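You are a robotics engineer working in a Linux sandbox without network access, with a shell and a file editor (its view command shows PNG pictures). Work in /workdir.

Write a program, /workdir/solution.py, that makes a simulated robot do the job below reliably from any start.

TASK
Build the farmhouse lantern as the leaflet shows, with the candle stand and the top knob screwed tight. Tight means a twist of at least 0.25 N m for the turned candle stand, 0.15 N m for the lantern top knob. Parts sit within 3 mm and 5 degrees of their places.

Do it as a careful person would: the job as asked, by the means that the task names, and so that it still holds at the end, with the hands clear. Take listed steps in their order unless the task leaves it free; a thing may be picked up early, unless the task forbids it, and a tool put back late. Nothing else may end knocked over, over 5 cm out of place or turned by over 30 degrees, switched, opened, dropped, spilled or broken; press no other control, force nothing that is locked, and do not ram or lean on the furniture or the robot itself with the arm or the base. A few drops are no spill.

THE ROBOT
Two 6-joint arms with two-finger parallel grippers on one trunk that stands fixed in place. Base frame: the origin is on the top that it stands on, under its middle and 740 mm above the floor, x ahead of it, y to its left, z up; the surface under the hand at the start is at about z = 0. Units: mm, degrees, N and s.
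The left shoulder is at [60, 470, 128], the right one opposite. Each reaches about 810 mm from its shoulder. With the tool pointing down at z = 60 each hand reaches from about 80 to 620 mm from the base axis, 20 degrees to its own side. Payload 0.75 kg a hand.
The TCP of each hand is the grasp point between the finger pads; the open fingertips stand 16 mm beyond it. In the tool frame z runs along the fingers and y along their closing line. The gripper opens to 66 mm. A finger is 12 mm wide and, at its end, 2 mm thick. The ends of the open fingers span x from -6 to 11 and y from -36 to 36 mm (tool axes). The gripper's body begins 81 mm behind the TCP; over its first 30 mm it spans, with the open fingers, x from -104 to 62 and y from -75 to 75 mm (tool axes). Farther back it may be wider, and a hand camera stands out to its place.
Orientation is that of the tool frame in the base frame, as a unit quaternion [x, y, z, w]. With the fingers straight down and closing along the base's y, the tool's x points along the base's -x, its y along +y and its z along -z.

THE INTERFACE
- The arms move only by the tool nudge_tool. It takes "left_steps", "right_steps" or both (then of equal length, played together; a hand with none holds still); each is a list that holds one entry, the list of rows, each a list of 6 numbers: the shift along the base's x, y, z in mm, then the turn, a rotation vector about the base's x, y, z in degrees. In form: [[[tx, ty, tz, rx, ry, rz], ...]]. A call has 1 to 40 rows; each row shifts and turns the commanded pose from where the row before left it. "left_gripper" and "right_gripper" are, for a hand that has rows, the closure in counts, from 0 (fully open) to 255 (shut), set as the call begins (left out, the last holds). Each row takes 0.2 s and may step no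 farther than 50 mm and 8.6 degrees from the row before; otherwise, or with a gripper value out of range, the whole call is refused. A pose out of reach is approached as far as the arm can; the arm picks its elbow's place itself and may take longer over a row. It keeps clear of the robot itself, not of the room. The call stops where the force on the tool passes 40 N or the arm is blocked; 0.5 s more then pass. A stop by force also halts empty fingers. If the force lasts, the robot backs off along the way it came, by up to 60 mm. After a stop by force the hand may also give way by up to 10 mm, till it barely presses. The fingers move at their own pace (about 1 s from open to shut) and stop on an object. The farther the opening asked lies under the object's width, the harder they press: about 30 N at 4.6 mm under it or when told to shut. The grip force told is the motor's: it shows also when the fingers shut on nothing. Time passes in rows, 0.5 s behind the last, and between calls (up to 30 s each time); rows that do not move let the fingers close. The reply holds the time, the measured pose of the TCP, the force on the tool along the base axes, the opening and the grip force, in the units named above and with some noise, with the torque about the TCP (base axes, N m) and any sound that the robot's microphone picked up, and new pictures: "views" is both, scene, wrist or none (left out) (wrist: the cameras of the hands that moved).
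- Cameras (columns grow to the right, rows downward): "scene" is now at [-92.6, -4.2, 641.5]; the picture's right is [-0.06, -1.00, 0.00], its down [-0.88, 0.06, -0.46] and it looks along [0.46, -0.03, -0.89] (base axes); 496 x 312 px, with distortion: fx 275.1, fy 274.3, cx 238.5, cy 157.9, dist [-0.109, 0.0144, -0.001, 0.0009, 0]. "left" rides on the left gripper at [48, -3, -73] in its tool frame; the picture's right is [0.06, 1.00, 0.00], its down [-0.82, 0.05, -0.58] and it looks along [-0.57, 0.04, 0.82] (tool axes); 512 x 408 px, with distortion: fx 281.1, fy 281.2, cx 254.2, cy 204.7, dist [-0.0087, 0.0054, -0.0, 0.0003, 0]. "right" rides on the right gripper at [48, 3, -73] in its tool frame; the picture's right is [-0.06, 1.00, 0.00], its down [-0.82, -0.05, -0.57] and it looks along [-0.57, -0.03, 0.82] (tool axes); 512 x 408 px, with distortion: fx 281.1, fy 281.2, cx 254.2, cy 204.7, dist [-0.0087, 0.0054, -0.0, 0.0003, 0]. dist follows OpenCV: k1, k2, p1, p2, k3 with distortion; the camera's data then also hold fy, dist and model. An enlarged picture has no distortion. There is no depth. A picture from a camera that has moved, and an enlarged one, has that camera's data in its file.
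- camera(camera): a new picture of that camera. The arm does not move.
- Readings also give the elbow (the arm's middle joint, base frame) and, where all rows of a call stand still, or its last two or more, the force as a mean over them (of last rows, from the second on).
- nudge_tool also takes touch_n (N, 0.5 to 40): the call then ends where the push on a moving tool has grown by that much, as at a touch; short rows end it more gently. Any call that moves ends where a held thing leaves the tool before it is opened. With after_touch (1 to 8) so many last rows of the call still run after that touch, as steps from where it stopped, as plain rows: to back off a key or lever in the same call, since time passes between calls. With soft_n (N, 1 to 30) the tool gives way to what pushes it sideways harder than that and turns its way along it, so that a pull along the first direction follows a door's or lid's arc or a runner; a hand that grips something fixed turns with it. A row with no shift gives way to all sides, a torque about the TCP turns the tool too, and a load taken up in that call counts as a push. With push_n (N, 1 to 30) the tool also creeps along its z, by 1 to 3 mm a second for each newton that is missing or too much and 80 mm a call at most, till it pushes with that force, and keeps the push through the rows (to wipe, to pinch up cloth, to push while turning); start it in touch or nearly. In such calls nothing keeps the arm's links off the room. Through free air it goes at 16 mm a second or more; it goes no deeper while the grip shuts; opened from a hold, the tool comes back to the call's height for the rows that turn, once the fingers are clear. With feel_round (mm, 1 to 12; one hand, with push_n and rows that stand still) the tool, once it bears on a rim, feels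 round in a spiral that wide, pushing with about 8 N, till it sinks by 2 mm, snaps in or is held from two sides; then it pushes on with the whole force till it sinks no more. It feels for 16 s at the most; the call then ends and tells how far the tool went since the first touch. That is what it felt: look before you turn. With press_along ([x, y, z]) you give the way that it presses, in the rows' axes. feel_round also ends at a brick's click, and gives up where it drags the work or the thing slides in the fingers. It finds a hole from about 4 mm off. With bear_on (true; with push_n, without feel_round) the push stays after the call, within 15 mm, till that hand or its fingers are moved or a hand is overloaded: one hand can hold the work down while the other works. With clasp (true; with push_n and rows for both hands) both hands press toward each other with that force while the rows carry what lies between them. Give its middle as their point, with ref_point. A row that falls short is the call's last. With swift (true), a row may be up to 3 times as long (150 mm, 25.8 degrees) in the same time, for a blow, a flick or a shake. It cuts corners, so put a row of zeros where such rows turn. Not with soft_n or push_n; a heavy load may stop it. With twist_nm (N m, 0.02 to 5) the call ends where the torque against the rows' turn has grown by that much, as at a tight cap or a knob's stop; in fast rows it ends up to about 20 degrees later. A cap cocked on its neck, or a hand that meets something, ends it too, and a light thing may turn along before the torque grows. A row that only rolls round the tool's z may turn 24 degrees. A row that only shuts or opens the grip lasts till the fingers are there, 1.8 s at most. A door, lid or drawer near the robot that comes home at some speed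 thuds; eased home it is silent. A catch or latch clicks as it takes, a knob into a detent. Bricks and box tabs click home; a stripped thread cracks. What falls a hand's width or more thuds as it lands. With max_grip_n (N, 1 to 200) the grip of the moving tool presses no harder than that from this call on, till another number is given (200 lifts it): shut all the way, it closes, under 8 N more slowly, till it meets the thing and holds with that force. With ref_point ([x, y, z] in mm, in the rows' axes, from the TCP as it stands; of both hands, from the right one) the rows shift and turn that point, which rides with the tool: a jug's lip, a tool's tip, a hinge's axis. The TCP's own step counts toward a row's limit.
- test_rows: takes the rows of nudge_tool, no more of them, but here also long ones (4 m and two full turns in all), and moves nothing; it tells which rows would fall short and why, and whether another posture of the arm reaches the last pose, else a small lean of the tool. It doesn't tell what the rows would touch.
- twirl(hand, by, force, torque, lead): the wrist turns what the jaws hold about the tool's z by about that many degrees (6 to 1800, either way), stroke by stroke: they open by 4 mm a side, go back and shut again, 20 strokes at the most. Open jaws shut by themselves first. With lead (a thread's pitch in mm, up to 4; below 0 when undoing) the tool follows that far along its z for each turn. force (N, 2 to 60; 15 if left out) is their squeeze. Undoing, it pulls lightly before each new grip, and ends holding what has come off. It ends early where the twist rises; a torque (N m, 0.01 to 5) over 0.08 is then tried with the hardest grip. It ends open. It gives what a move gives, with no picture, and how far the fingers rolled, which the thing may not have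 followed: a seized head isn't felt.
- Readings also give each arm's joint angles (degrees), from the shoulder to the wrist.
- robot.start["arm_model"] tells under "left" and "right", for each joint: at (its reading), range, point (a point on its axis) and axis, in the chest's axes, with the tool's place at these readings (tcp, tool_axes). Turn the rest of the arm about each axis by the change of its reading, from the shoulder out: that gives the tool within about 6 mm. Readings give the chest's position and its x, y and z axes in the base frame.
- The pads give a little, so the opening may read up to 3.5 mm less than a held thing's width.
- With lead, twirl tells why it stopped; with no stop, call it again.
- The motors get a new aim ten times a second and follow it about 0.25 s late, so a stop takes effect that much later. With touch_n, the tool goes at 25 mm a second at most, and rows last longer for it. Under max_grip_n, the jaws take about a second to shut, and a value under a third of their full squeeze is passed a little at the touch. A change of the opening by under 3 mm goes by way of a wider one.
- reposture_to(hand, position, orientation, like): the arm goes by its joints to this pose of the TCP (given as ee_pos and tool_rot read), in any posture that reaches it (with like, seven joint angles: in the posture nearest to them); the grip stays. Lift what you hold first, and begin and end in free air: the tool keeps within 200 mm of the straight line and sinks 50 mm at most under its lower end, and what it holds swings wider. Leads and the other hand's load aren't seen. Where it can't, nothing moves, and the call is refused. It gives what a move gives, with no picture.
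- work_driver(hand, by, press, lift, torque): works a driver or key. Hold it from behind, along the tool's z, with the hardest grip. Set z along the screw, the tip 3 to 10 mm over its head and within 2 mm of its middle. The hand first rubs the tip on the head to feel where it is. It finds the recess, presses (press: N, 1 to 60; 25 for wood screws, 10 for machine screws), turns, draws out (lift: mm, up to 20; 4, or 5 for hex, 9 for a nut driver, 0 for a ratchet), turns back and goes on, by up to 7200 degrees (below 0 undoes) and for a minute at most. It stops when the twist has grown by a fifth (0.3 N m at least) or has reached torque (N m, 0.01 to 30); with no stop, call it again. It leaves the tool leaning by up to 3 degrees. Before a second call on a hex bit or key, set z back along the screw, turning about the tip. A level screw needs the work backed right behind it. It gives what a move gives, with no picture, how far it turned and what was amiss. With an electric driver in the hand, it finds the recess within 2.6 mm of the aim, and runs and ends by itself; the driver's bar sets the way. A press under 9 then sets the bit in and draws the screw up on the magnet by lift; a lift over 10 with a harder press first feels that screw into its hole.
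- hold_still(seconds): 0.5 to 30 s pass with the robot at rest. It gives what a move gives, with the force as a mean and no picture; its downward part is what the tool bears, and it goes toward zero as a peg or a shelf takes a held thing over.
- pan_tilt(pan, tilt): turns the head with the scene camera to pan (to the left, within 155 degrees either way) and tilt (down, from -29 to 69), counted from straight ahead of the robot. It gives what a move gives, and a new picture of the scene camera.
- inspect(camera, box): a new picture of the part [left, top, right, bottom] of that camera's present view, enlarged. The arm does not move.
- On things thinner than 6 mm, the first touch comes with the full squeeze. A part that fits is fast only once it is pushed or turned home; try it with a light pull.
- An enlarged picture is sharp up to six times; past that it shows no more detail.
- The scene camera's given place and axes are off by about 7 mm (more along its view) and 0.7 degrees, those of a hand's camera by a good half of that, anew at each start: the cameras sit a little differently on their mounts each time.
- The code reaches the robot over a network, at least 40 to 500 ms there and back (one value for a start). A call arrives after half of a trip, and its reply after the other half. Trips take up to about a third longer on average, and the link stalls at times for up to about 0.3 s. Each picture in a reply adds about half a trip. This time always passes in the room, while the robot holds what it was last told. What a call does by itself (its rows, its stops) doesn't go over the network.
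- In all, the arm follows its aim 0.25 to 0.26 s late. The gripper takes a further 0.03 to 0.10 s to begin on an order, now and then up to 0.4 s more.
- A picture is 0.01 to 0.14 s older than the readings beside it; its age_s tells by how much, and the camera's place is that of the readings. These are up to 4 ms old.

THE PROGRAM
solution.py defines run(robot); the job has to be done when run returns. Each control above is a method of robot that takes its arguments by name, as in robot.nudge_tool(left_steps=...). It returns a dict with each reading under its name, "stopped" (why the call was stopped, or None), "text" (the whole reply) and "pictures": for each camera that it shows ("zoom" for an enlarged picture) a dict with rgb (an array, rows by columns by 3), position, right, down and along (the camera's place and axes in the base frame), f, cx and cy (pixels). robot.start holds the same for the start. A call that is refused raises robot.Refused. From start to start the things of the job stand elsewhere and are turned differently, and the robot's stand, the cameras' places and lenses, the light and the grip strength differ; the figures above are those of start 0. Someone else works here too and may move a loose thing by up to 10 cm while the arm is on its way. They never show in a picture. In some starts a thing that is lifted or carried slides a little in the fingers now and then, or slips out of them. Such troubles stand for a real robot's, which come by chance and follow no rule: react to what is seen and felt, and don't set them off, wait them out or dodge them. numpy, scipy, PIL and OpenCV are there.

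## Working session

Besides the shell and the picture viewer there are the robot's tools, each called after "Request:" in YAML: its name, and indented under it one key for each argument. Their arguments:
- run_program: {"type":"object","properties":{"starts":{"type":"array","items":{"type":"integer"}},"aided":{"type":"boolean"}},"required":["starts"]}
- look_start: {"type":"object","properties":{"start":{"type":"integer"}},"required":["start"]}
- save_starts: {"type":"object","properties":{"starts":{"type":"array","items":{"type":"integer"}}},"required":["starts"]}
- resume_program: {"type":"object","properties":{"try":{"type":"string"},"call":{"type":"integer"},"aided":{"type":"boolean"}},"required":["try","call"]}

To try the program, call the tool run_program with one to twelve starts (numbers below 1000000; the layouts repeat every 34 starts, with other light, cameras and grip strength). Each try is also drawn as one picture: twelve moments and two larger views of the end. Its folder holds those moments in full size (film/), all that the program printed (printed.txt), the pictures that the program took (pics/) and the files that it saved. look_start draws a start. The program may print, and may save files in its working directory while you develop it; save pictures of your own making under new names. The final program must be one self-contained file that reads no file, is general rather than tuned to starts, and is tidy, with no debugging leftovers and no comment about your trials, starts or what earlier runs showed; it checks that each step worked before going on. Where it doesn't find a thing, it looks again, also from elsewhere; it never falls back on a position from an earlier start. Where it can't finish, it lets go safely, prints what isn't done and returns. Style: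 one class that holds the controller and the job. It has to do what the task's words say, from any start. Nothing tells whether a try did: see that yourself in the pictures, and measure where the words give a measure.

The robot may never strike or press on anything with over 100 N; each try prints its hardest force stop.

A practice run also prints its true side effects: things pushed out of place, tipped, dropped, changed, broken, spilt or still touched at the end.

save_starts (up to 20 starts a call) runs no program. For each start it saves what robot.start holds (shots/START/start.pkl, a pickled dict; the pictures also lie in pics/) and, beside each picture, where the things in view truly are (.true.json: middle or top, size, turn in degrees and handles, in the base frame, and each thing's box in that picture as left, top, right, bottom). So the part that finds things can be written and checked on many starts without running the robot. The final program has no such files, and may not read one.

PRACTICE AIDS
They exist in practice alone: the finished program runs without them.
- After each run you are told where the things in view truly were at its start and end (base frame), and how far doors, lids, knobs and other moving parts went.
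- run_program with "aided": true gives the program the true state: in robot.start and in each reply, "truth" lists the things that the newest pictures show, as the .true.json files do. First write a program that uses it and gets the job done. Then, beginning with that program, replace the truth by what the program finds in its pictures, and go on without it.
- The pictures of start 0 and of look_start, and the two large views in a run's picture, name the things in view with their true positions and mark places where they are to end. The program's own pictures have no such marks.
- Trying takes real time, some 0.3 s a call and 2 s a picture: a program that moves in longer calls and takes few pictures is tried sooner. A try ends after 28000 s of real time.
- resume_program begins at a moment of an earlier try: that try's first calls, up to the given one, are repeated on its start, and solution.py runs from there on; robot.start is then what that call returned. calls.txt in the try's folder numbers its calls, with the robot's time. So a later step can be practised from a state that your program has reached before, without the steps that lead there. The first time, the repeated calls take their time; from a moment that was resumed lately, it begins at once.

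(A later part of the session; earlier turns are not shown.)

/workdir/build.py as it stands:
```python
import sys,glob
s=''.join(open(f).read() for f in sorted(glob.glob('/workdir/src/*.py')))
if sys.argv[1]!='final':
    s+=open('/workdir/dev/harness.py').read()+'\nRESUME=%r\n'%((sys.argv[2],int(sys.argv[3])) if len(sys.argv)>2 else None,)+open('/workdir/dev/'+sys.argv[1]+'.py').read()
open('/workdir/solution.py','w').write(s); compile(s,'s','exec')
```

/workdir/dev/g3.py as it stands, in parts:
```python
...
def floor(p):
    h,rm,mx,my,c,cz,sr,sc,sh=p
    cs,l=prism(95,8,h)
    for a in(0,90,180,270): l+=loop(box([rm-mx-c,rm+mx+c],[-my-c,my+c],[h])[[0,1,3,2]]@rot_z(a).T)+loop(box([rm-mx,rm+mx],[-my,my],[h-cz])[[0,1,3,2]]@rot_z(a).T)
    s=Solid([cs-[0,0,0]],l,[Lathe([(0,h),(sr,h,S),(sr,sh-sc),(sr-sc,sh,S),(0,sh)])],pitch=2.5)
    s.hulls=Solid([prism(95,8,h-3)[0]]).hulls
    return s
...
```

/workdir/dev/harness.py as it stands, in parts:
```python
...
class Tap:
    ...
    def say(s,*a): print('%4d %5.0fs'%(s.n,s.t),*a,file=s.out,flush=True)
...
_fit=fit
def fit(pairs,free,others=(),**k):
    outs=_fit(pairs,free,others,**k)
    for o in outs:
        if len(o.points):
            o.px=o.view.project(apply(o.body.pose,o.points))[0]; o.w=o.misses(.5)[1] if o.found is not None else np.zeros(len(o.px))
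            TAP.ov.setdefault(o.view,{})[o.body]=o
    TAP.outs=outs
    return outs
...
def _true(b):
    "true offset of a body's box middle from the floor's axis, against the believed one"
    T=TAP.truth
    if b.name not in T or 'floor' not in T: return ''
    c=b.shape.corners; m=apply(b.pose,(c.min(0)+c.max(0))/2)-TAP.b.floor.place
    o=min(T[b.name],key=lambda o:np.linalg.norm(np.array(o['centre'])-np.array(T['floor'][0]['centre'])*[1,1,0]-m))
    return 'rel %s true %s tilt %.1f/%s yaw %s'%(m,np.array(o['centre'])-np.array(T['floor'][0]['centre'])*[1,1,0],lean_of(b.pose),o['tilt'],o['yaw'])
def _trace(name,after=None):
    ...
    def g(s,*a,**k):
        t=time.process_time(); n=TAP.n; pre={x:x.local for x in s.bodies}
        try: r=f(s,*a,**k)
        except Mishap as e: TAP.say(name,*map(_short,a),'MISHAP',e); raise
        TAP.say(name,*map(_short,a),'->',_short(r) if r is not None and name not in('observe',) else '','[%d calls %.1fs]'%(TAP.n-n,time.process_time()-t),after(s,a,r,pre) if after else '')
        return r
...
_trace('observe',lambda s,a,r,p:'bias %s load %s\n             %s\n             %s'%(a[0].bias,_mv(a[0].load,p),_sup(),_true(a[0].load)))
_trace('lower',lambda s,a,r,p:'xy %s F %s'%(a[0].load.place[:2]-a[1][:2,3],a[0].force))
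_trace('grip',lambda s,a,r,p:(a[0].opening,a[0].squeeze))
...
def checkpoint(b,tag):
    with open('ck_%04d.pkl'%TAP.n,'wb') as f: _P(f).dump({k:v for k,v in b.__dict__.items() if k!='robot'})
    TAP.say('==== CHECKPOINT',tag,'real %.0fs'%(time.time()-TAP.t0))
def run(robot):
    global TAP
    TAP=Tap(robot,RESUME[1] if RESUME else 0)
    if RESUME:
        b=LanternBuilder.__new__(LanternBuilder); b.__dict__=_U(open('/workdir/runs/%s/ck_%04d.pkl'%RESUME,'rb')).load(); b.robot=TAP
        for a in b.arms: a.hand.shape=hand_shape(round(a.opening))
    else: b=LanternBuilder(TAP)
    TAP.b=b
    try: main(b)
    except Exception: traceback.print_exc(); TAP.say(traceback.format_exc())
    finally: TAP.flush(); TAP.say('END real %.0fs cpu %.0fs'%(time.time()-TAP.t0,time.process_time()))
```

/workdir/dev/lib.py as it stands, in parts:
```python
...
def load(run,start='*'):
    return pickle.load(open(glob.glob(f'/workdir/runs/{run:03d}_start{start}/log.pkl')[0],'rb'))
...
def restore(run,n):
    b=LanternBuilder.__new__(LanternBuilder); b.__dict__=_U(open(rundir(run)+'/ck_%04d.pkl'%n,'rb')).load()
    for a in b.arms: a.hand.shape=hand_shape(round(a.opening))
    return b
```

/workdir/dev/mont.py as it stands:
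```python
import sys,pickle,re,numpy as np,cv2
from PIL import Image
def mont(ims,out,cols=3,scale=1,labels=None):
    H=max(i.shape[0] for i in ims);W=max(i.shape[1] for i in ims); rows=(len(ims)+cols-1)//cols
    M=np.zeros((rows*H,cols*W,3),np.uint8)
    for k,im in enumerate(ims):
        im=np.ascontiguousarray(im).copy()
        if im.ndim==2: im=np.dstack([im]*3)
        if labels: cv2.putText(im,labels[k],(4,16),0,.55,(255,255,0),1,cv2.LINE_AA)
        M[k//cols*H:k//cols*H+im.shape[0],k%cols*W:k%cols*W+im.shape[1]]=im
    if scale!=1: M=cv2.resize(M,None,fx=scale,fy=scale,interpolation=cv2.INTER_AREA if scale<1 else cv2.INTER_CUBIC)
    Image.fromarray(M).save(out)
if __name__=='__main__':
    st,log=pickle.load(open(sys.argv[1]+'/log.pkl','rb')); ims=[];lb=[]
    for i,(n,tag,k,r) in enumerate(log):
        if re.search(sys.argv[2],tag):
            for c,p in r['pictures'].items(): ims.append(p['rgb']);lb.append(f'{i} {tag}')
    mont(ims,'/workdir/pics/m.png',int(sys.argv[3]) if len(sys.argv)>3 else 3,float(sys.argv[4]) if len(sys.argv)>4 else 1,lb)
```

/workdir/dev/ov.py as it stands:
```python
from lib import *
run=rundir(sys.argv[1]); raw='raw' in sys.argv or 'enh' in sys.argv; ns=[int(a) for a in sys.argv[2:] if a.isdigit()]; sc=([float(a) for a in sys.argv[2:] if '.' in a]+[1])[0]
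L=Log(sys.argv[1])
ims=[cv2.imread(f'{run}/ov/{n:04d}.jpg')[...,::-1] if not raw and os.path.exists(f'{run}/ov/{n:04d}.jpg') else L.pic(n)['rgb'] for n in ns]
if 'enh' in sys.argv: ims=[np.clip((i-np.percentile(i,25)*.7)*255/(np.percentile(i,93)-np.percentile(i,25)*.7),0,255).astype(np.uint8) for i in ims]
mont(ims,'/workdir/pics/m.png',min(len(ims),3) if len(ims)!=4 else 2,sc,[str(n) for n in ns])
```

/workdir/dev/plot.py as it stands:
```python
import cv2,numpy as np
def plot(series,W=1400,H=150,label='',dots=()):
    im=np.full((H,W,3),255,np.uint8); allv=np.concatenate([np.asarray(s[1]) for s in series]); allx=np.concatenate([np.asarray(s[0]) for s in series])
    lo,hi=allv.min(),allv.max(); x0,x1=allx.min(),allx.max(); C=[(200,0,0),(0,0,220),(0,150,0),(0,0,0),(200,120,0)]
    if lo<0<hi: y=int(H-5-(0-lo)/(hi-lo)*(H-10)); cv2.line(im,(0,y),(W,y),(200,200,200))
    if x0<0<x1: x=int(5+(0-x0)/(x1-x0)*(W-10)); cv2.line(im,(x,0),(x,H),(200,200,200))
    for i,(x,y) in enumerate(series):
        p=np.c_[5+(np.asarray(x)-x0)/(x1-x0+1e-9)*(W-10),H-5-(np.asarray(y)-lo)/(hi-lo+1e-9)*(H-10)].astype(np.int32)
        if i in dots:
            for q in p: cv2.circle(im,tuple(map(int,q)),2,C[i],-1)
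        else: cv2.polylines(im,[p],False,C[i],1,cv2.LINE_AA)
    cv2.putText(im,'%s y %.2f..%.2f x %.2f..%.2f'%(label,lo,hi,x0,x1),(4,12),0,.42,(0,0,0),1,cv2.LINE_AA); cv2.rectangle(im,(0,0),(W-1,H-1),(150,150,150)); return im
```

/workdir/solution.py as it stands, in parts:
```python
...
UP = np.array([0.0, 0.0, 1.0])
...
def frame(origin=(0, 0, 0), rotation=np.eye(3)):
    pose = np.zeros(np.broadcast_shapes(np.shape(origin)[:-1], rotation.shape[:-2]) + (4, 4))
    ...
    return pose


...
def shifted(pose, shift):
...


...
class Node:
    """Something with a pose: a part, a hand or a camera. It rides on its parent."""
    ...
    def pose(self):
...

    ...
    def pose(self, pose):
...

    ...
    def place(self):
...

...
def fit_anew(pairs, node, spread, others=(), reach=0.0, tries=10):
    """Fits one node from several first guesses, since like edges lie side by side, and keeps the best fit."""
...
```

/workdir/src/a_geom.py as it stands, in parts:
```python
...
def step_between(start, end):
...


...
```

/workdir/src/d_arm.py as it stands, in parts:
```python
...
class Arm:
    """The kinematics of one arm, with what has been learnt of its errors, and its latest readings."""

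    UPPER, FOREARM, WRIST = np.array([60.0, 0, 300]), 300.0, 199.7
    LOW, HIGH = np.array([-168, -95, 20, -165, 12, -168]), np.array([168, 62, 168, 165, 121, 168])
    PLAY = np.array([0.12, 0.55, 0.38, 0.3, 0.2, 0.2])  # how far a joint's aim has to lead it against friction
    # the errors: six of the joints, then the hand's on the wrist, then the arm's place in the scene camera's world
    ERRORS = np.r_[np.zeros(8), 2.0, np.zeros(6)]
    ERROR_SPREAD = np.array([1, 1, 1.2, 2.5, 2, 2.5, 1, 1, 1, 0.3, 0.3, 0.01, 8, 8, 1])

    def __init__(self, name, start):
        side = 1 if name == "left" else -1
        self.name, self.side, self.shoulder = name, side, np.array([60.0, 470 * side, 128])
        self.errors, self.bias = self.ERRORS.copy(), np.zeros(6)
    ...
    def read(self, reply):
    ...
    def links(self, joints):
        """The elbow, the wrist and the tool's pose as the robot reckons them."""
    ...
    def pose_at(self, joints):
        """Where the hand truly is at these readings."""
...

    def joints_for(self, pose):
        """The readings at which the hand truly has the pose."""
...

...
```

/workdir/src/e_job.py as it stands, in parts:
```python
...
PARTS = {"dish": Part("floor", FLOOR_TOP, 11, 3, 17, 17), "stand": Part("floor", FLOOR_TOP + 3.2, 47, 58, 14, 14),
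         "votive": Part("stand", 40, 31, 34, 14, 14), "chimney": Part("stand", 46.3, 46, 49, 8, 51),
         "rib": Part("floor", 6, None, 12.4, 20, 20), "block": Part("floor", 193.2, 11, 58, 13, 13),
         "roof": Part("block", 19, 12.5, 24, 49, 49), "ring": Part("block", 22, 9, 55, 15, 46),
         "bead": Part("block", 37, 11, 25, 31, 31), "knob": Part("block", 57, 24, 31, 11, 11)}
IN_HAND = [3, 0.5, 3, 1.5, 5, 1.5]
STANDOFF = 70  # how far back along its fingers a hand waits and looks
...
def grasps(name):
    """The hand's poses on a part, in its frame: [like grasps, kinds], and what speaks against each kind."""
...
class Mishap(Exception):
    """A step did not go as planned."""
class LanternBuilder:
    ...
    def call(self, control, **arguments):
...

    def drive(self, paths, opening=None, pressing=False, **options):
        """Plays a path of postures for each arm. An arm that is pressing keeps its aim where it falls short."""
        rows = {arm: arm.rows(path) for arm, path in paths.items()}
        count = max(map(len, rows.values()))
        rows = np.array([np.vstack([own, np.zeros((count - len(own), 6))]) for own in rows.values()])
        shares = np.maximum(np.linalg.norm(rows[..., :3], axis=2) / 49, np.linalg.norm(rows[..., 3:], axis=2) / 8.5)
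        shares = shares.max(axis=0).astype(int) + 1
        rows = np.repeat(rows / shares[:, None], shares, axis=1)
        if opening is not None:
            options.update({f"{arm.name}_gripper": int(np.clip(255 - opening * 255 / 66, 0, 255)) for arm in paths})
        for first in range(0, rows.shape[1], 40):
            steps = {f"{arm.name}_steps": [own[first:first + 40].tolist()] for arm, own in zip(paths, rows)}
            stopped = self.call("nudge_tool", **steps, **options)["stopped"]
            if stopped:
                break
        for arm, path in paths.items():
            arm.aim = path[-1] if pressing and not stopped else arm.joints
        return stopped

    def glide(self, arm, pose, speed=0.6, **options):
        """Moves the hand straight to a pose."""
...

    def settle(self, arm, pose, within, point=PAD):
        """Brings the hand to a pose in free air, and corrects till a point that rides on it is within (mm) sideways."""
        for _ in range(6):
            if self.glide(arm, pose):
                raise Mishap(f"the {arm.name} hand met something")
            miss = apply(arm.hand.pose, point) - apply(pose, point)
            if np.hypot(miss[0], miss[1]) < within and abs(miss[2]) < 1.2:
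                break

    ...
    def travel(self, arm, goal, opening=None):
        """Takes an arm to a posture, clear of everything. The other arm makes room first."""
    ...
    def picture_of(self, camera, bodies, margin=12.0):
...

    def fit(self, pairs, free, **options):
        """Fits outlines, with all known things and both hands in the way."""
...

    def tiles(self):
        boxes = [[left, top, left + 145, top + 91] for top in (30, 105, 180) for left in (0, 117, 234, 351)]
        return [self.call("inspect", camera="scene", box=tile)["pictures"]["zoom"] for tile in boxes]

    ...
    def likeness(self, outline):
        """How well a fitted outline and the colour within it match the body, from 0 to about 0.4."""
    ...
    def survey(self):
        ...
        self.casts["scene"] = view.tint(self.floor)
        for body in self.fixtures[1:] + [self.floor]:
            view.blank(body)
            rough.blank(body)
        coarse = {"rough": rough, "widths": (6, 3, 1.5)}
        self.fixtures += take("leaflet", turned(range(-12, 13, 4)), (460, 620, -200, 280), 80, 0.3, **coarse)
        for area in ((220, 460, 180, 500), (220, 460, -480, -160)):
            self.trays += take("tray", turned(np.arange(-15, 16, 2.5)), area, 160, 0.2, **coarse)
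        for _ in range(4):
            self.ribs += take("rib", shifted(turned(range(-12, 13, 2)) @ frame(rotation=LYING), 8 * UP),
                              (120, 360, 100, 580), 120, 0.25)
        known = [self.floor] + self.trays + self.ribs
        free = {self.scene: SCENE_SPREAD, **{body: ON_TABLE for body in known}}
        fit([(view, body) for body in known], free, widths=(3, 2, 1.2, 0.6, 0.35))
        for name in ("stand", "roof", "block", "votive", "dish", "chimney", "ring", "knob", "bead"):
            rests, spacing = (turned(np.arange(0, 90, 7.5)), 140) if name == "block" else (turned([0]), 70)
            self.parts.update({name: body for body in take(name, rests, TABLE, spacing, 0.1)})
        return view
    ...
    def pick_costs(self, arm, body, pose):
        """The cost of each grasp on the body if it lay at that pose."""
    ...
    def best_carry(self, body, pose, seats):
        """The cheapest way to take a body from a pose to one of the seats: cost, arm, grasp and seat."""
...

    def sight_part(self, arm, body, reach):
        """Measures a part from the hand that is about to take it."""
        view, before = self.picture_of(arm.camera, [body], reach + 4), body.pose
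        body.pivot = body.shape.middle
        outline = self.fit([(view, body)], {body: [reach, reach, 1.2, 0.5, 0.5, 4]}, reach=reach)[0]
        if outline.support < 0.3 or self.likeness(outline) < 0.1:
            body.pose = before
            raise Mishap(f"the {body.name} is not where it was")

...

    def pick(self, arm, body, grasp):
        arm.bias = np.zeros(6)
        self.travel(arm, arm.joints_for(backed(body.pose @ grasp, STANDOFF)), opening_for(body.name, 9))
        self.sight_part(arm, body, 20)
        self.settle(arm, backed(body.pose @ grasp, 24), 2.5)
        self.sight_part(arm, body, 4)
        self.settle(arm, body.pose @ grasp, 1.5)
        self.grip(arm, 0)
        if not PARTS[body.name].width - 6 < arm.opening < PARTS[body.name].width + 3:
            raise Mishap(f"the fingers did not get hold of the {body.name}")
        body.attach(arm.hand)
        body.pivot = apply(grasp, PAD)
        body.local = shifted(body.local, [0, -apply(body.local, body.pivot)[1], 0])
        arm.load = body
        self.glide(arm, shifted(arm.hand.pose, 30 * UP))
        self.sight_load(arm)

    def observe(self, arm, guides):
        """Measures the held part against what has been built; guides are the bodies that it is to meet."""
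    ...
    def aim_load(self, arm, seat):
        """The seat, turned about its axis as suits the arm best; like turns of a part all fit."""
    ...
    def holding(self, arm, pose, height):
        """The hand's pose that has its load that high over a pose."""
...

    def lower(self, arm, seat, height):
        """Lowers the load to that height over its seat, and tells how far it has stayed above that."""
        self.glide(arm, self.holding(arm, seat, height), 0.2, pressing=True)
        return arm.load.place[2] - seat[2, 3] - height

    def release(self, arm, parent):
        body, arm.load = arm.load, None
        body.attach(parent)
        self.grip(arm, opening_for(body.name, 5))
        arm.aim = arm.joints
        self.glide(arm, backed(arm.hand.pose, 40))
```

View /workdir/pics/m.png

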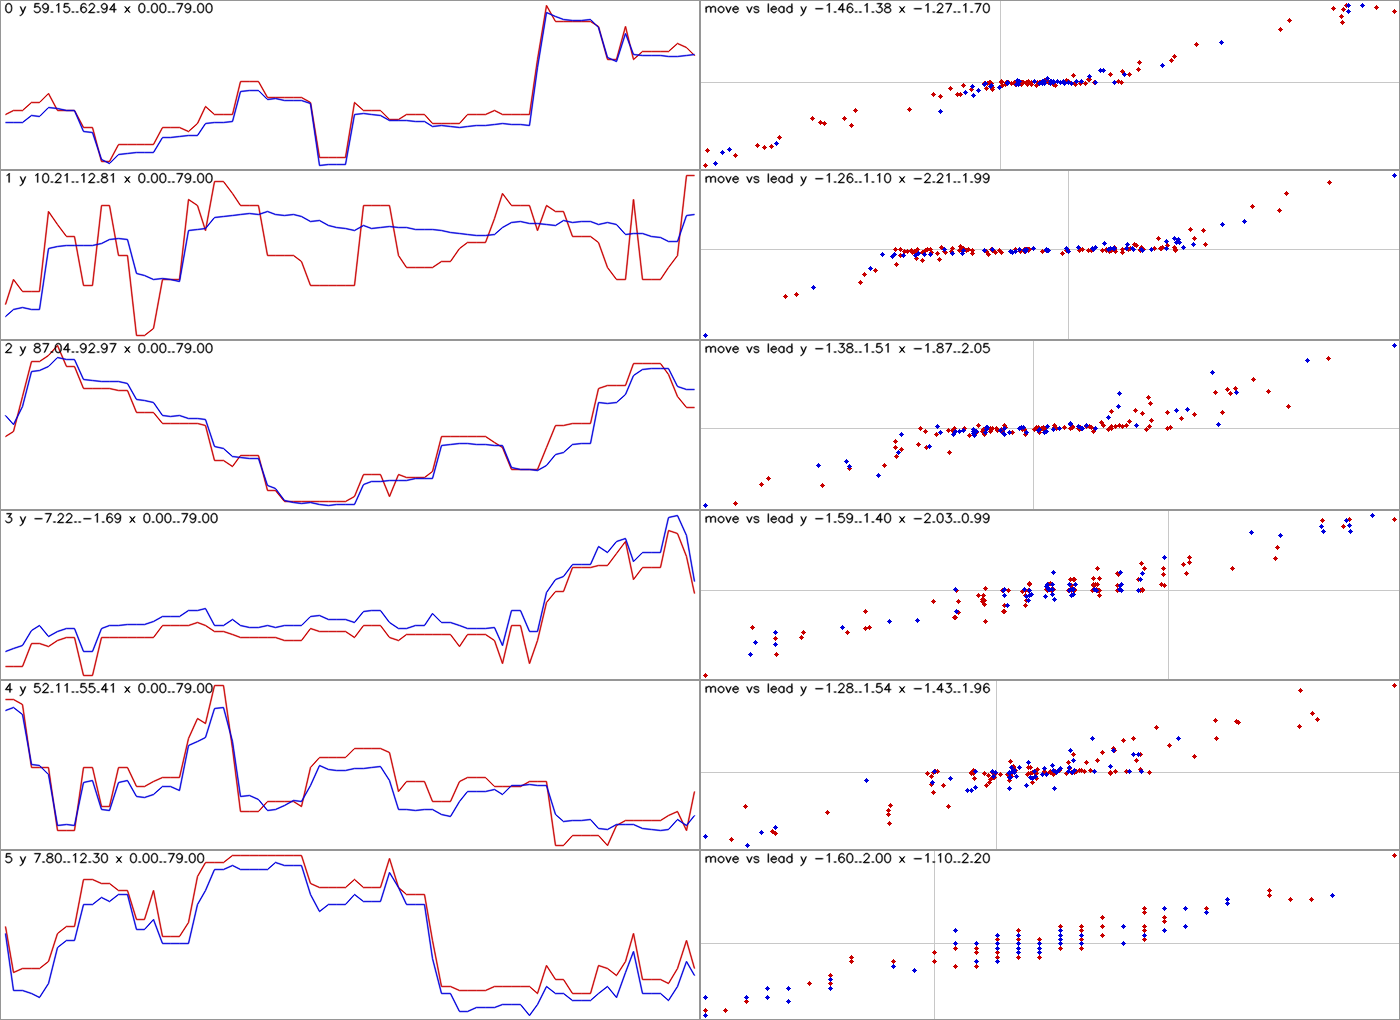

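```bash
cd /workdir/dev; cat > t6.py <<'E'
from lib import *
from plot import plot
D=pickle.load(open('/workdir/runs/010_start9/id.pkl','rb'))
C=np.array([d[0] for d in D]); Q=np.array([d[3] for d in D]); T=np.array([d[2] for d in D])
dC=np.diff(C,axis=0); dQ=np.diff(Q,axis=0); E=C[1:]-Q[1:]
z=np.abs(dC).sum(1)==0
print('zero cmd: dq sd',dQ[z].std(0),'n',z.sum())
for j in range(6):
    s=(dC[:,j]==0)&~z; print(j,'own cmd zero: sd %.3f'%dQ[s,j].std(),'coef on others dQ',np.linalg.lstsq(np.c_[np.delete(dQ[s],j,1),(C[1:]-Q[:-1])[s,j],np.ones(s.sum())],dQ[s,j],rcond=None)[0])
    for sg in(1,-1):
        s=(dQ[:,j]*sg>.25)&(dC[:,j]*sg>0); print('    moving %+d: lead left %.2f sd %.2f n %d'%(sg,E[s,j].mean(),E[s,j].std(),s.sum()))
for i in range(20,50): print(dC[i],dQ[i],E[i],'%.1f'%T[i+1])
E
python3 t6.py
```

```text
zero cmd: dq sd [0.02 0.03 0.05 0.05 0.04 0.05] n 51
0 own cmd zero: sd 0.051 coef on others dQ [-0.06  0.01  0.   -0.02  0.03  0.29 -0.05]
    moving +1: lead left 0.25 sd 0.10 n 18
    moving -1: lead left 0.06 sd 0.11 n 20
1 own cmd zero: sd 0.059 coef on others dQ [ 0.   -0.04 -0.    0.02 -0.    0.06  0.  ]
    moving +1: lead left 0.59 sd 0.13 n 9
    moving -1: lead left -0.92 sd 0.08 n 8
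2 own cmd zero: sd 0.121 coef on others dQ [ 0.06  0.05 -0.04 -0.05 -0.01  0.24  0.01]
    moving +1: lead left 0.39 sd 0.26 n 21
    moving -1: lead left -0.35 sd 0.16 n 18
3 own cmd zero: sd 0.202 coef on others dQ [-0.02  0.09 -0.02  0.05 -0.08  0.84  0.42]
    moving +1: lead left -0.44 sd 0.14 n 27
    moving -1: lead left -0.63 sd 0.21 n 24
4 own cmd zero: sd 0.178 coef on others dQ [ 0.04 -0.1  -0.09 -0.05 -0.    0.54 -0.04]
    moving +1: lead left 0.31 sd 0.22 n 20
    moving -1: lead left 0.04 sd 0.26 n 19
5 own cmd zero: sd 0.234 coef on others dQ [ 0.07 -0.16 -0.12 -0.03  0.01  0.68 -0.3 ]
    moving +1: lead left 0.50 sd 0.18 n 27
    moving -1: lead left 0.36 sd 0.19 n 25
[-0.1  1.3  0.   0.   0.8  0.4] [ 0.03  0.83 -0.11  0.21  0.92  0.  ] [ 0.1   0.5  -0.17 -0.54  0.16  0.6 ] 1.2
[ 0.2 -0.1  0.   0.1  0.4  1.3] [-0.    0.01  0.   -0.    0.1   1.1 ] [ 0.3   0.39 -0.17 -0.43  0.46  0.8 ] 1.8
[ 0.4 -0.4 -0.1 -0.1 -0.1  0.4] [ 0.3   0.02 -0.02  0.07  0.08  0.4 ] [ 0.4  -0.03 -0.25 -0.6   0.28  0.8 ] 1.7
[-0.2  0.8 -1.3 -0.2  0.8  0. ] [ 0.02  0.17 -1.02 -0.6   0.6   0.6 ] [ 0.18  0.6  -0.53 -0.21  0.48  0.2 ] 0.8
[0. 0. 0. 0. 0. 0.] [-0.01  0.02 -0.07 -0.    0.01  0.  ] [ 0.19  0.58 -0.46 -0.2   0.47  0.2 ] 1.8
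[ 0.  -0.2 -0.2 -0.1 -1.3  0.2] [ 0.04  0.02 -0.29  0.21 -0.7   0.1 ] [ 0.16  0.36 -0.37 -0.52 -0.13  0.3 ] 1.2
[ 0.8 -0.2  0.4 -0.1 -1.3  0. ] [ 0.71  0.01 -0.03 -0.2  -1.13 -0.1 ] [ 0.25  0.15  0.06 -0.42 -0.3   0.4 ] 1.8
[0. 0. 0. 0. 0. 0.] [ 0.03  0.02 -0.06 -0.09  0.02  0.  ] [ 0.22  0.13  0.13 -0.33 -0.32  0.4 ] 1.7
[0. 0. 0. 0. 0. 0.] [ 0.   -0.02  0.03  0.   -0.07  0.  ] [ 0.22  0.15  0.1  -0.33 -0.25  0.4 ] 1.2
[-0.4 -0.8 -1.3  0.   0.2  0. ] [-0.22  0.05 -1.03  0.09 -0.24  0.  ] [ 0.03 -0.7  -0.17 -0.43  0.19  0.4 ] 0.9
[0. 0. 0. 0. 0. 0.] [ 0.01 -0.05 -0.09 -0.1   0.02  0.2 ] [ 0.03 -0.65 -0.08 -0.33  0.16  0.2 ] 1.8
[ 0.   0.  -0.4 -0.1  0.   0. ] [-0.04 -0.01 -0.43  0.09  0.08 -0.1 ] [ 0.06 -0.64 -0.05 -0.51  0.08  0.3 ] 1.2
[0. 0. 0. 0. 0. 0.] [-0.    0.02 -0.1  -0.    0.09  0.  ] [ 0.06 -0.65  0.05 -0.51 -0.01  0.3 ] 1.1
[ 0.  -0.1  0.   0.  -0.1  0. ] [ 0.   -0.03 -0.02  0.   -0.01  0.  ] [ 0.06 -0.73  0.08 -0.51 -0.1   0.3 ] 0.8
[-0.1 -0.4  0.   0.4  0.8 -0.8] [-0.07 -0.08  0.04  0.31  0.32 -0.8 ] [ 0.03 -1.05  0.04 -0.43  0.38  0.3 ] 1.8
[-1.3  0.   0.  -0.1  0.2 -0.1] [-1.46  0.01 -0.08  0.01  0.41 -0.5 ] [ 0.19 -1.06  0.11 -0.54  0.16  0.7 ] 0.9
[0. 0. 0. 0. 0. 0.] [ 0.02 -0.08 -0.02 -0.13 -0.08  0.2 ] [ 0.17 -0.98  0.13 -0.41  0.25  0.5 ] 1.2
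[0. 0. 0. 0. 0. 0.] [-0.   -0.03  0.01  0.   -0.02  0.  ] [ 0.17 -0.95  0.12 -0.41  0.26  0.5 ] 0.7
[0. 0. 0. 0. 0. 0.] [ 0.   -0.02 -0.01 -0.    0.    0.  ] [ 0.17 -0.93  0.13 -0.41  0.26  0.5 ] 0.8
[ 1.3  0.   0.2 -0.2  0.2  0.2] [ 1.18 -0.03  0.03 -0.1   0.03  0.3 ] [ 0.29 -0.9   0.3  -0.51  0.43  0.4 ] 0.8
[-0.2  1.3  0.8  0.4  0.  -0.2] [ 0.01  0.07  0.71  0.4   0.01 -0.2 ] [ 0.08  0.33  0.39 -0.51  0.42  0.4 ] 0.8
[0. 0. 0. 0. 0. 0.] [-0.02 -0.04  0.12  0.02  0.03  0.  ] [ 0.1   0.37  0.27 -0.53  0.39  0.4 ] 1.2
[0. 0. 0. 0. 0. 0.] [-0.    0.01  0.02 -0.    0.01  0.  ] [ 0.11  0.36  0.25 -0.53  0.38  0.4 ] 0.7
[-0.2  0.  -0.8 -0.4 -0.1  0.8] [-0.13  0.02  0.04 -0.41 -0.28  0.8 ] [ 0.04  0.34 -0.59 -0.52  0.56  0.4 ] 1.8
[ 0.  -0.8  0.8 -0.1 -0.8 -0.8] [ 0.   -0.02 -0.   -0.2  -0.6  -0.4 ] [ 0.04 -0.44  0.22 -0.42  0.36  0.  ] 0.8
[ 0.1 -0.2 -0.1  0.2  0.2 -0.2] [ 0.   0.   0.   0.   0.  -0.5] [ 0.14 -0.64  0.12 -0.22  0.56  0.3 ] 0.8
[0. 0. 0. 0. 0. 0.] [-0.02 -0.02  0.05  0.09 -0.03  0.  ] [ 0.16 -0.62  0.07 -0.31  0.59  0.3 ] 0.8
[0. 0. 0. 0. 0. 0.] [-0.   -0.01  0.01 -0.    0.01  0.  ] [ 0.17 -0.61  0.06 -0.31  0.58  0.3 ] 0.7
[-0.2  0.   0.2  0.  -0.4 -1.3] [-0.11 -0.    0.    0.4   0.   -1.5 ] [ 0.08 -0.61  0.26 -0.71  0.17  0.5 ] 0.8
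[ 0.   0.1  1.3  0.   0.  -1.3] [ 0.02 -0.01  1.24 -0.29 -0.1  -1.  ] [ 0.06 -0.49  0.31 -0.42  0.28  0.2 ] 1.2
```

```bash
cd /workdir/dev; cat > t6.py <<'E'
from lib import *
from plot import plot
D=pickle.load(open('/workdir/runs/010_start9/id.pkl','rb')); a=restore(9,55).right
C=np.array([d[0] for d in D]); Q=np.array([d[3] for d in D]); T=np.array([d[2] for d in D])
dC=np.diff(C,axis=0); dQ=np.diff(Q,axis=0); E=C[1:]-Q[1:]; E-=E.mean(0)
S=np.array([step_between(x,y) for x,y in zip(a.links(C)[2],a.links(C)[2][1:])]); size=np.linalg.norm(S[:,:3],axis=1); ang=np.linalg.norm(S[:,3:],axis=1)
for lo,hi in((0,.01),(.01,2),(2,4),(4,7),(7,11),(11,30)):
    s=(size>=lo)&(size<hi); print(lo,hi,s.sum(),'sd of change in E',np.diff(C-Q,axis=0)[s].std(0),'sd E',E[s].std(0))
print(np.corrcoef(E.T))
for j in(3,4,5):
    s=size>0; X=np.c_[dC[s],np.ones(s.sum())]; c=np.linalg.lstsq(X,E[s,j],rcond=None)[0]; print(j,c,(E[s,j]-X@c).std(),'autocorr',np.corrcoef(E[s,j][1:],E[s,j][:-1])[0,1])
E
python3 t6.py
```

```text
0 0.01 51 sd of change in E [0.02 0.03 0.05 0.05 0.04 0.05] sd E [0.12 0.52 0.33 0.18 0.25 0.17]
0.01 2 8 sd of change in E [0.12 0.09 0.15 0.31 0.27 0.34] sd E [0.09 0.26 0.25 0.22 0.23 0.27]
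2 4 24 sd of change in E [0.13 0.26 0.25 0.25 0.29 0.21] sd E [0.14 0.51 0.33 0.2  0.31 0.2 ]
4 7 16 sd of change in E [0.15 0.35 0.25 0.23 0.27 0.27] sd E [0.12 0.48 0.37 0.14 0.2  0.17]
7 11 37 sd of change in E [0.17 0.44 0.46 0.24 0.24 0.26] sd E [0.15 0.52 0.37 0.17 0.22 0.21]
11 30 33 sd of change in E [0.18 0.65 0.34 0.29 0.26 0.28] sd E [0.14 0.62 0.35 0.15 0.16 0.16]
[[ 1.    0.07 -0.1  -0.3   0.2   0.26]
 [ 0.07  1.   -0.07 -0.02 -0.06  0.11]
 [-0.1  -0.07  1.    0.09 -0.29  0.02]
 [-0.3  -0.02  0.09  1.   -0.01 -0.54]
 [ 0.2  -0.06 -0.29 -0.01  1.    0.05]
 [ 0.26  0.11  0.02 -0.54  0.05  1.  ]]
3 [ 0.02 -0.01 -0.01  0.15 -0.02  0.   -0.02] 0.15066981142818356 autocorr -0.06655235649452786
4 [ 0.02  0.02 -0.    0.01  0.24 -0.01  0.  ] 0.1861764176471698 autocorr 0.29804436923107813
5 [-0.04  0.03  0.03  0.    0.04  0.12  0.01] 0.1797653824857561 autocorr 0.10770507870265796
```

```bash
cd /workdir
python3 - <<'E'
s=open('src/d_arm.py').read()
s=s.replace("PLAY = np.array([0.12, 0.55, 0.38, 0.3, 0.2, 0.2])","PLAY = np.array([0.1, 0.65, 0.36, 0.1, 0.12, 0.05])")
open('src/d_arm.py','w').write(s)
s=open('src/e_job.py').read()
s=s.replace('''            arm.aim = path[-1] if pressing and not stopped else arm.joints
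''','''            trust = 1 if stopped else 0 if pressing else 1 if np.abs(path[-1] - arm.aim).max() > 4 else 0.55
            arm.aim = path[-1] + trust * (arm.joints - path[-1])
''')
s=s.replace('''        """Plays a path of postures for each arm. An arm that is pressing keeps its aim where it falls short."""''','''        """Plays a path of postures for each arm, and learns from where it ends, unless it is pressing on something."""''')
s=s.replace('''        for _ in range(6):
            if self.glide(arm, pose):''','''        for _ in range(4):
            if self.glide(arm, pose):''').replace("abs(miss[2]) < 1.2:","abs(miss[2]) < 1.5:")
a=s.index('    def sight_part('); b=s.index('    def pick(self')
s=s[:a]+'''    def sight_part(self, arm, body, reach, earlier=()):
        """Measures a part from the hand that is about to take it, with any earlier views of it. Returns the view."""
        view, before = self.picture_of(arm.camera, [body], reach + 4), body.pose
        body.pivot = body.shape.middle
        outline = self.fit_anew([(view, body)], body, [reach, reach, 2.5, 0.5, 0.5, 4], reach, 4)[0]
        if outline.support < 0.3 or self.likeness(outline) < 0.1:
            body.pose = before
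            raise Mishap(f"the {body.name} is not where it was")
        view.camera = Node(arm.name, arm.camera.pose)
        if earlier:
            self.fit([(each, body) for each in (view, *earlier)], {body: [2, 2, 2, 0.5, 0.5, 2]}, widths=(1, 0.6, 0.35))
        return view

    def sight_load(self, arm):
        """Measures how the part sits in the fingers."""
        view = self.picture_of(arm.camera, [arm.load], 6)
        self.fit_anew([(view, arm.load)], arm.load, IN_HAND, 3)
        return view

'''+s[b:]
s=s.replace('''        self.sight_part(arm, body, 20)
''','''        view = self.sight_part(arm, body, 20)
''').replace("self.sight_part(arm, body, 4)","self.sight_part(arm, body, 4, [view])")
s=s.replace('''    def tiles(self):''','''    def fit_anew(self, pairs, node, spread, reach=0.0, tries=10):
        return fit_anew(pairs, node, np.array(spread), self.bodies + [arm.hand for arm in self.arms], reach, tries)

    def tiles(self):''')
s=s.replace("IN_HAND = [3, 0.5, 3, 1.5, 5, 1.5]","IN_HAND = [3, 0.7, 3, 2, 5, 2]")
s=s.replace('''        self.glide(arm, self.holding(arm, seat, height), 0.2, pressing=True)
''','''        self.glide(arm, self.holding(arm, seat, height), speed, pressing=True)
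        self.sight_load(arm)
''').replace("def lower(self, arm, seat, height):","def lower(self, arm, seat, height, speed=0.05):")
s=s.replace('''    def release(self''','''    def hover(self, arm, seat, height, within):
        self.settle(arm, self.holding(arm, seat, height), within, arm.load.local[:3, 3])

    def enter(self, arm, seat):
        """Brings the load over its seat and into its guide. Returns the seat as it is turned for this."""
        part = PARTS[arm.load.name]
        seat = seat @ self.aim_load(arm, seat)
        arm.bias = np.zeros(6)
        self.travel(arm, arm.joints_for(self.holding(arm, seat, part.clear + 12)))
        self.observe(arm, [])
        for _ in range(6):
            self.hover(arm, seat, part.entry + 5, 2.0)
            self.observe(arm, [])
            self.hover(arm, seat, part.entry + 3, 1.0)
            if self.lower(arm, seat, part.entry - 7) < 4:
                return seat
            self.glide(arm, shifted(arm.pose_at(arm.aim), 12 * UP))
        raise Mishap(f"the {arm.load.name} does not go in")

    def release(self''')
open('src/e_job.py','w').write(s)
s=open('dev/harness.py').read()
s=s.replace("_trace('lower',lambda s,a,r,p:'xy %s F %s'%(a[0].load.place[:2]-a[1][:2,3],a[0].force))","_trace('lower',lambda s,a,r,p:'xy %s F %s %s'%(a[0].load.place[:2]-a[1][:2,3],a[0].force,_true(a[0].load)))")
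s=s.replace("TAP.say(name,*map(_short,a),'->'","TAP.say(name,*map(_short,a[:4]),'->'")
open('dev/harness.py','w').write(s)
E
cat > dev/x1.py <<'E'
def main(b):
    d=b.parts['dish']; seat=b.floor.pose@frame(26*UP)
    c,arm,g,seat=b.best_carry(d,d.pose,[seat]); b.pick(arm,d,g)
    seat=b.enter(arm,seat); b.lower(arm,seat,-2,.15); b.release(arm,b.floor); b.built.append(d); d.pose=seat
    checkpoint(b,'dish')
    d=b.parts['stand']; seat=b.floor.pose@frame(29.5*UP); arm=b.right
    c=b.pick_costs(arm,d,d.pose)[:,3]; b.pick(arm,d,grasps('stand')[0][c.argmin(),3])
    seat=seat@b.aim_load(arm,seat); arm.bias=np.zeros(6)
    b.travel(arm,arm.joints_for(b.holding(arm,seat,28))); b.observe(arm,[]); b.hover(arm,seat,19,2); b.observe(arm,[]); b.hover(arm,seat,17,1)
    checkpoint(b,'hover')
    for h in (12,9,6,3): b.lower(arm,seat,h)
    b.observe(arm,[])
    checkpoint(b,'on')
    for i in range(3):
        r=b.call('twirl',hand='right',by=540,force=20,lead=1.25); TAP.say(arm.joints,arm.hand.place,arm.torque,arm.opening); b.picture_of(b.scene,[b.floor]); TAP.say(TAP.truth['stand'],TAP.truth['floor'])
E
python3 build.py x1 009_start9 55
```

```text
(no output)
```

Request:
resume_program:
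  try: "009_start9"
  call: 55
  aided: true

```text
start 9: the program ran to its end; ended at 144 s after 2 calls; force stops 0; side effects: none; picture: runs/011_start9/film.png
truly, at the start (base frame, mm): lantern floor middle [263.0, 11.0, 22.0], turned -166.0 degrees; small glass dish middle [408.0, -270.0, 12.0], turned 0.0 degrees; flameless votive middle [599.0, -274.0, 29.0], turned -176.0 degrees; glass chimney middle [278.0, -155.0, 31.0], turned 86.0 degrees; lantern rib middle [320.0, 366.0, 13.0], turned -90.0 degrees; lantern rib middle [328.0, 319.0, 13.0], turned -90.0 degrees; lantern rib middle [320.0, 272.0, 13.0], turned -90.0 degrees; lantern rib middle [328.0, 225.0, 13.0], turned -90.0 degrees; lantern crown block middle [298.0, -284.0, 38.0], turned 146.0 degrees; tin lantern roof middle [219.0, -424.0, 13.0], turned -120.0 degrees; boxwood ring middle [380.0, -170.0, 7.0], turned -55.0 degrees; large spacer bead middle [445.0, -89.0, 10.0], turned 24.0 degrees; turned candle stand middle [204.0, -308.0, 31.0], turned -136.0 degrees; lantern top knob middle [222.0, 498.0, 20.0], turned 40.0 degrees; lantern parts tray middle [320.0, -335.0, 7.0], turned -90.0 degrees; lantern rib tray middle [320.0, 295.0, 7.0], turned -90.0 degrees
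truly, at the end (base frame, mm): lantern floor middle [263.0, 11.0, 22.0], turned -166.0 degrees; small glass dish middle [408.0, -270.0, 12.0], turned 0.0 degrees; flameless votive middle [599.0, -274.0, 29.0], turned -176.0 degrees; glass chimney middle [278.0, -155.0, 31.0], turned 86.0 degrees; lantern rib middle [320.0, 366.0, 13.0], turned -90.0 degrees; lantern rib middle [328.0, 319.0, 13.0], turned -90.0 degrees; lantern rib middle [320.0, 272.0, 13.0], turned -90.0 degrees; lantern rib middle [328.0, 225.0, 13.0], turned -90.0 degrees; lantern crown block middle [298.0, -284.0, 38.0], turned 146.0 degrees; tin lantern roof middle [219.0, -424.0, 13.0], turned -120.0 degrees; boxwood ring middle [380.0, -170.0, 7.0], turned -55.0 degrees; large spacer bead middle [445.0, -89.0, 10.0], turned 24.0 degrees; turned candle stand middle [204.0, -308.0, 31.0], turned -136.0 degrees; lantern top knob middle [222.0, 498.0, 20.0], turned 40.0 degrees; lantern parts tray middle [320.0, -335.0, 7.0], turned -90.0 degrees; lantern leaflet middle [596.0, 5.0, 133.0], turned -91.0 degrees
Traceback (most recent call last):
  File "solution.py", line 1410, in run
    try: main(b)
         ~~~~^^^
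  File "solution.py", line 1417, in main
    c,arm,g,seat=b.best_carry(d,d.pose,[seat]); b.pick(arm,d,g)
                                                ~~~~~~^^^^^^^^^
  File "solution.py", line 1383, in g
    try: r=f(s,*a,**k)
           ~^^^^^^^^^^
  File "solution.py", line 1235, in pick
    view = self.sight_part(arm, body, 20)
  File "solution.py", line 1383, in g
    try: r=f(s,*a,**k)
           ~^^^^^^^^^^
  File "solution.py", line 1217, in sight_part
    outline = self.fit_anew([(view, body)], body, [reach, reach, 2.5, 0.5, 0.5, 4], reach, 4)[0]
              ~~~~~~~~~~~~~^^^^^^^^^^^^^^^^^^^^^^^^^^^^^^^^^^^^^^^^^^^^^^^^^^^^^^^^^^^^^^^^^^
  File "solution.py", line 1000, in fit_anew
    return fit_anew(pairs, node, np.array(spread), self.bodies + [arm.hand for arm in self.arms], reach, tries)
  File "solution.py", line 589, in fit_anew
    outlines = fit(pairs, {node: spread}, others, reach, (1.6, 0.8, 0.4), first)
TypeError: fit() takes from 2 to 3 positional arguments but 6 were given
```

```bash
cd /workdir; cut -c1-420 runs/011_start9/trace.txt
```

```text
  55   139s best_carry dish [ 400.5 -268.1    4. ] ([256.5  14.   26. ]) -> (0.51,right,[-36.8  25.3  21. ],[256.5  14.   26. ]) [0 calls 0.8s] 
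  56   144s travel right [ 36.7   9.7 103.1  -2.5  68.4 -28.9] 21 ->  [1 calls 0.0s] [ 36.6  10.2 103.4  -2.2  68.4 -29.4]
  57   144s Traceback (most recent call last):
  File "solution.py", line 1410, in run
    try: main(b)
         ~~~~^^^
  File "solution.py", line 1417, in main
    c,arm,g,seat=b.best_carry(d,d.pose,[seat]); b.pick(arm,d,g)
                                                ~~~~~~^^^^^^^^^
  File "solution.py", line 1383, in g
    try: r=f(s,*a,**k)
           ~^^^^^^^^^^
  File "solution.py", line 1235, in pick
    view = self.sight_part(arm, body, 20)
  File "solution.py", line 1383, in g
    try: r=f(s,*a,**k)
           ~^^^^^^^^^^
  File "solution.py", line 1217, in sight_part
    outline = self.fit_anew([(view, body)], body, [reach, reach, 2.5, 0.5, 0.5, 4], reach, 4)[0]
              ~~~~~~~~~~~~~^^^^^^^^^^^^^^^^^^^^^^^^^^^^^^^^^^^^^^^^^^^^^^^^^^^^^^^^^^^^^^^^^^
  File "solution.py", line 1000, in fit_anew
    return fit_anew(pairs, node, np.array(spread), self.bodies + [arm.hand for arm in self.arms], reach, tries)
  File "solution.py", line 589, in fit_anew
    outlines = fit(pairs, {node: spread}, others, reach, (1.6, 0.8, 0.4), first)
TypeError: fit() takes from 2 to 3 positional arguments but 6 were given

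  57   144s END real 6s cpu 1s
```

```bash
cd /workdir && sed -i 's/^def fit(pairs,free,others=(),\*\*k):/def fit(pairs,free,*a,**k):/; s/outs=_fit(pairs,free,others,\*\*k)/outs=_fit(pairs,free,*a,**k)/; s/except Exception: traceback.print_exc(); TAP.say(traceback.format_exc())/except Exception as e: print("EXC",repr(e)); TAP.say(traceback.format_exc()[-1500:])/' dev/harness.py && grep -n "_fit\|EXC" dev/harness.py && python3 build.py x1 009_start9 55
```

```text
43:_fit=fit
45:    outs=_fit(pairs,free,*a,**k)
103:    except Exception as e: print("EXC",repr(e)); TAP.say(traceback.format_exc()[-1500:])
```

Request:
resume_program:
  try: "009_start9"
  call: 55
  aided: true

```text
start 9: the program ran to its end; ended at 192 s after 34 calls; force stops 0; side effects: none; picture: runs/012_start9/film.png
truly, at the start (base frame, mm): lantern floor middle [263.0, 11.0, 22.0], turned -166.0 degrees; small glass dish middle [408.0, -270.0, 12.0], turned 0.0 degrees; flameless votive middle [599.0, -274.0, 29.0], turned -176.0 degrees; glass chimney middle [278.0, -155.0, 31.0], turned 86.0 degrees; lantern rib middle [320.0, 366.0, 13.0], turned -90.0 degrees; lantern rib middle [328.0, 319.0, 13.0], turned -90.0 degrees; lantern rib middle [320.0, 272.0, 13.0], turned -90.0 degrees; lantern rib middle [328.0, 225.0, 13.0], turned -90.0 degrees; lantern crown block middle [298.0, -284.0, 38.0], turned 146.0 degrees; tin lantern roof middle [219.0, -424.0, 13.0], turned -120.0 degrees; boxwood ring middle [380.0, -170.0, 7.0], turned -55.0 degrees; large spacer bead middle [445.0, -89.0, 10.0], turned 24.0 degrees; turned candle stand middle [204.0, -308.0, 31.0], turned -136.0 degrees; lantern top knob middle [222.0, 498.0, 20.0], turned 40.0 degrees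; lantern parts tray middle [320.0, -335.0, 7.0], turned -90.0 degrees; lantern rib tray middle [320.0, 295.0, 7.0], turned -90.0 degrees
truly, at the end (base frame, mm): lantern floor middle [263.0, 11.0, 22.0], turned -166.0 degrees; small glass dish middle [263.0, 11.0, 37.0], turned 46.0 degrees; flameless votive middle [599.0, -274.0, 29.0], turned -176.0 degrees; glass chimney middle [278.0, -155.0, 31.0], turned 86.0 degrees; lantern rib middle [320.0, 366.0, 13.0], turned -90.0 degrees; lantern rib middle [328.0, 319.0, 13.0], turned -90.0 degrees; lantern rib middle [320.0, 272.0, 13.0], turned -90.0 degrees; lantern rib middle [328.0, 225.0, 13.0], turned -90.0 degrees; lantern crown block middle [298.0, -284.0, 38.0], turned 146.0 degrees; tin lantern roof middle [219.0, -424.0, 13.0], turned -121.0 degrees; boxwood ring middle [380.0, -170.0, 7.0], turned -55.0 degrees; large spacer bead middle [445.0, -89.0, 10.0], turned 24.0 degrees; turned candle stand middle [232.0, -249.0, 31.0], turned -145.0 degrees; lantern top knob middle [222.0, 498.0, 20.0], turned 40.0 degrees; lantern parts tray middle [320.0, -335.0, 7.0], turned -90.0 degrees; lantern leaflet middle [596.0, 5.0, 133.0], turned -91.0 degrees
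EXC Mishap('the right arm met something on its way')
```

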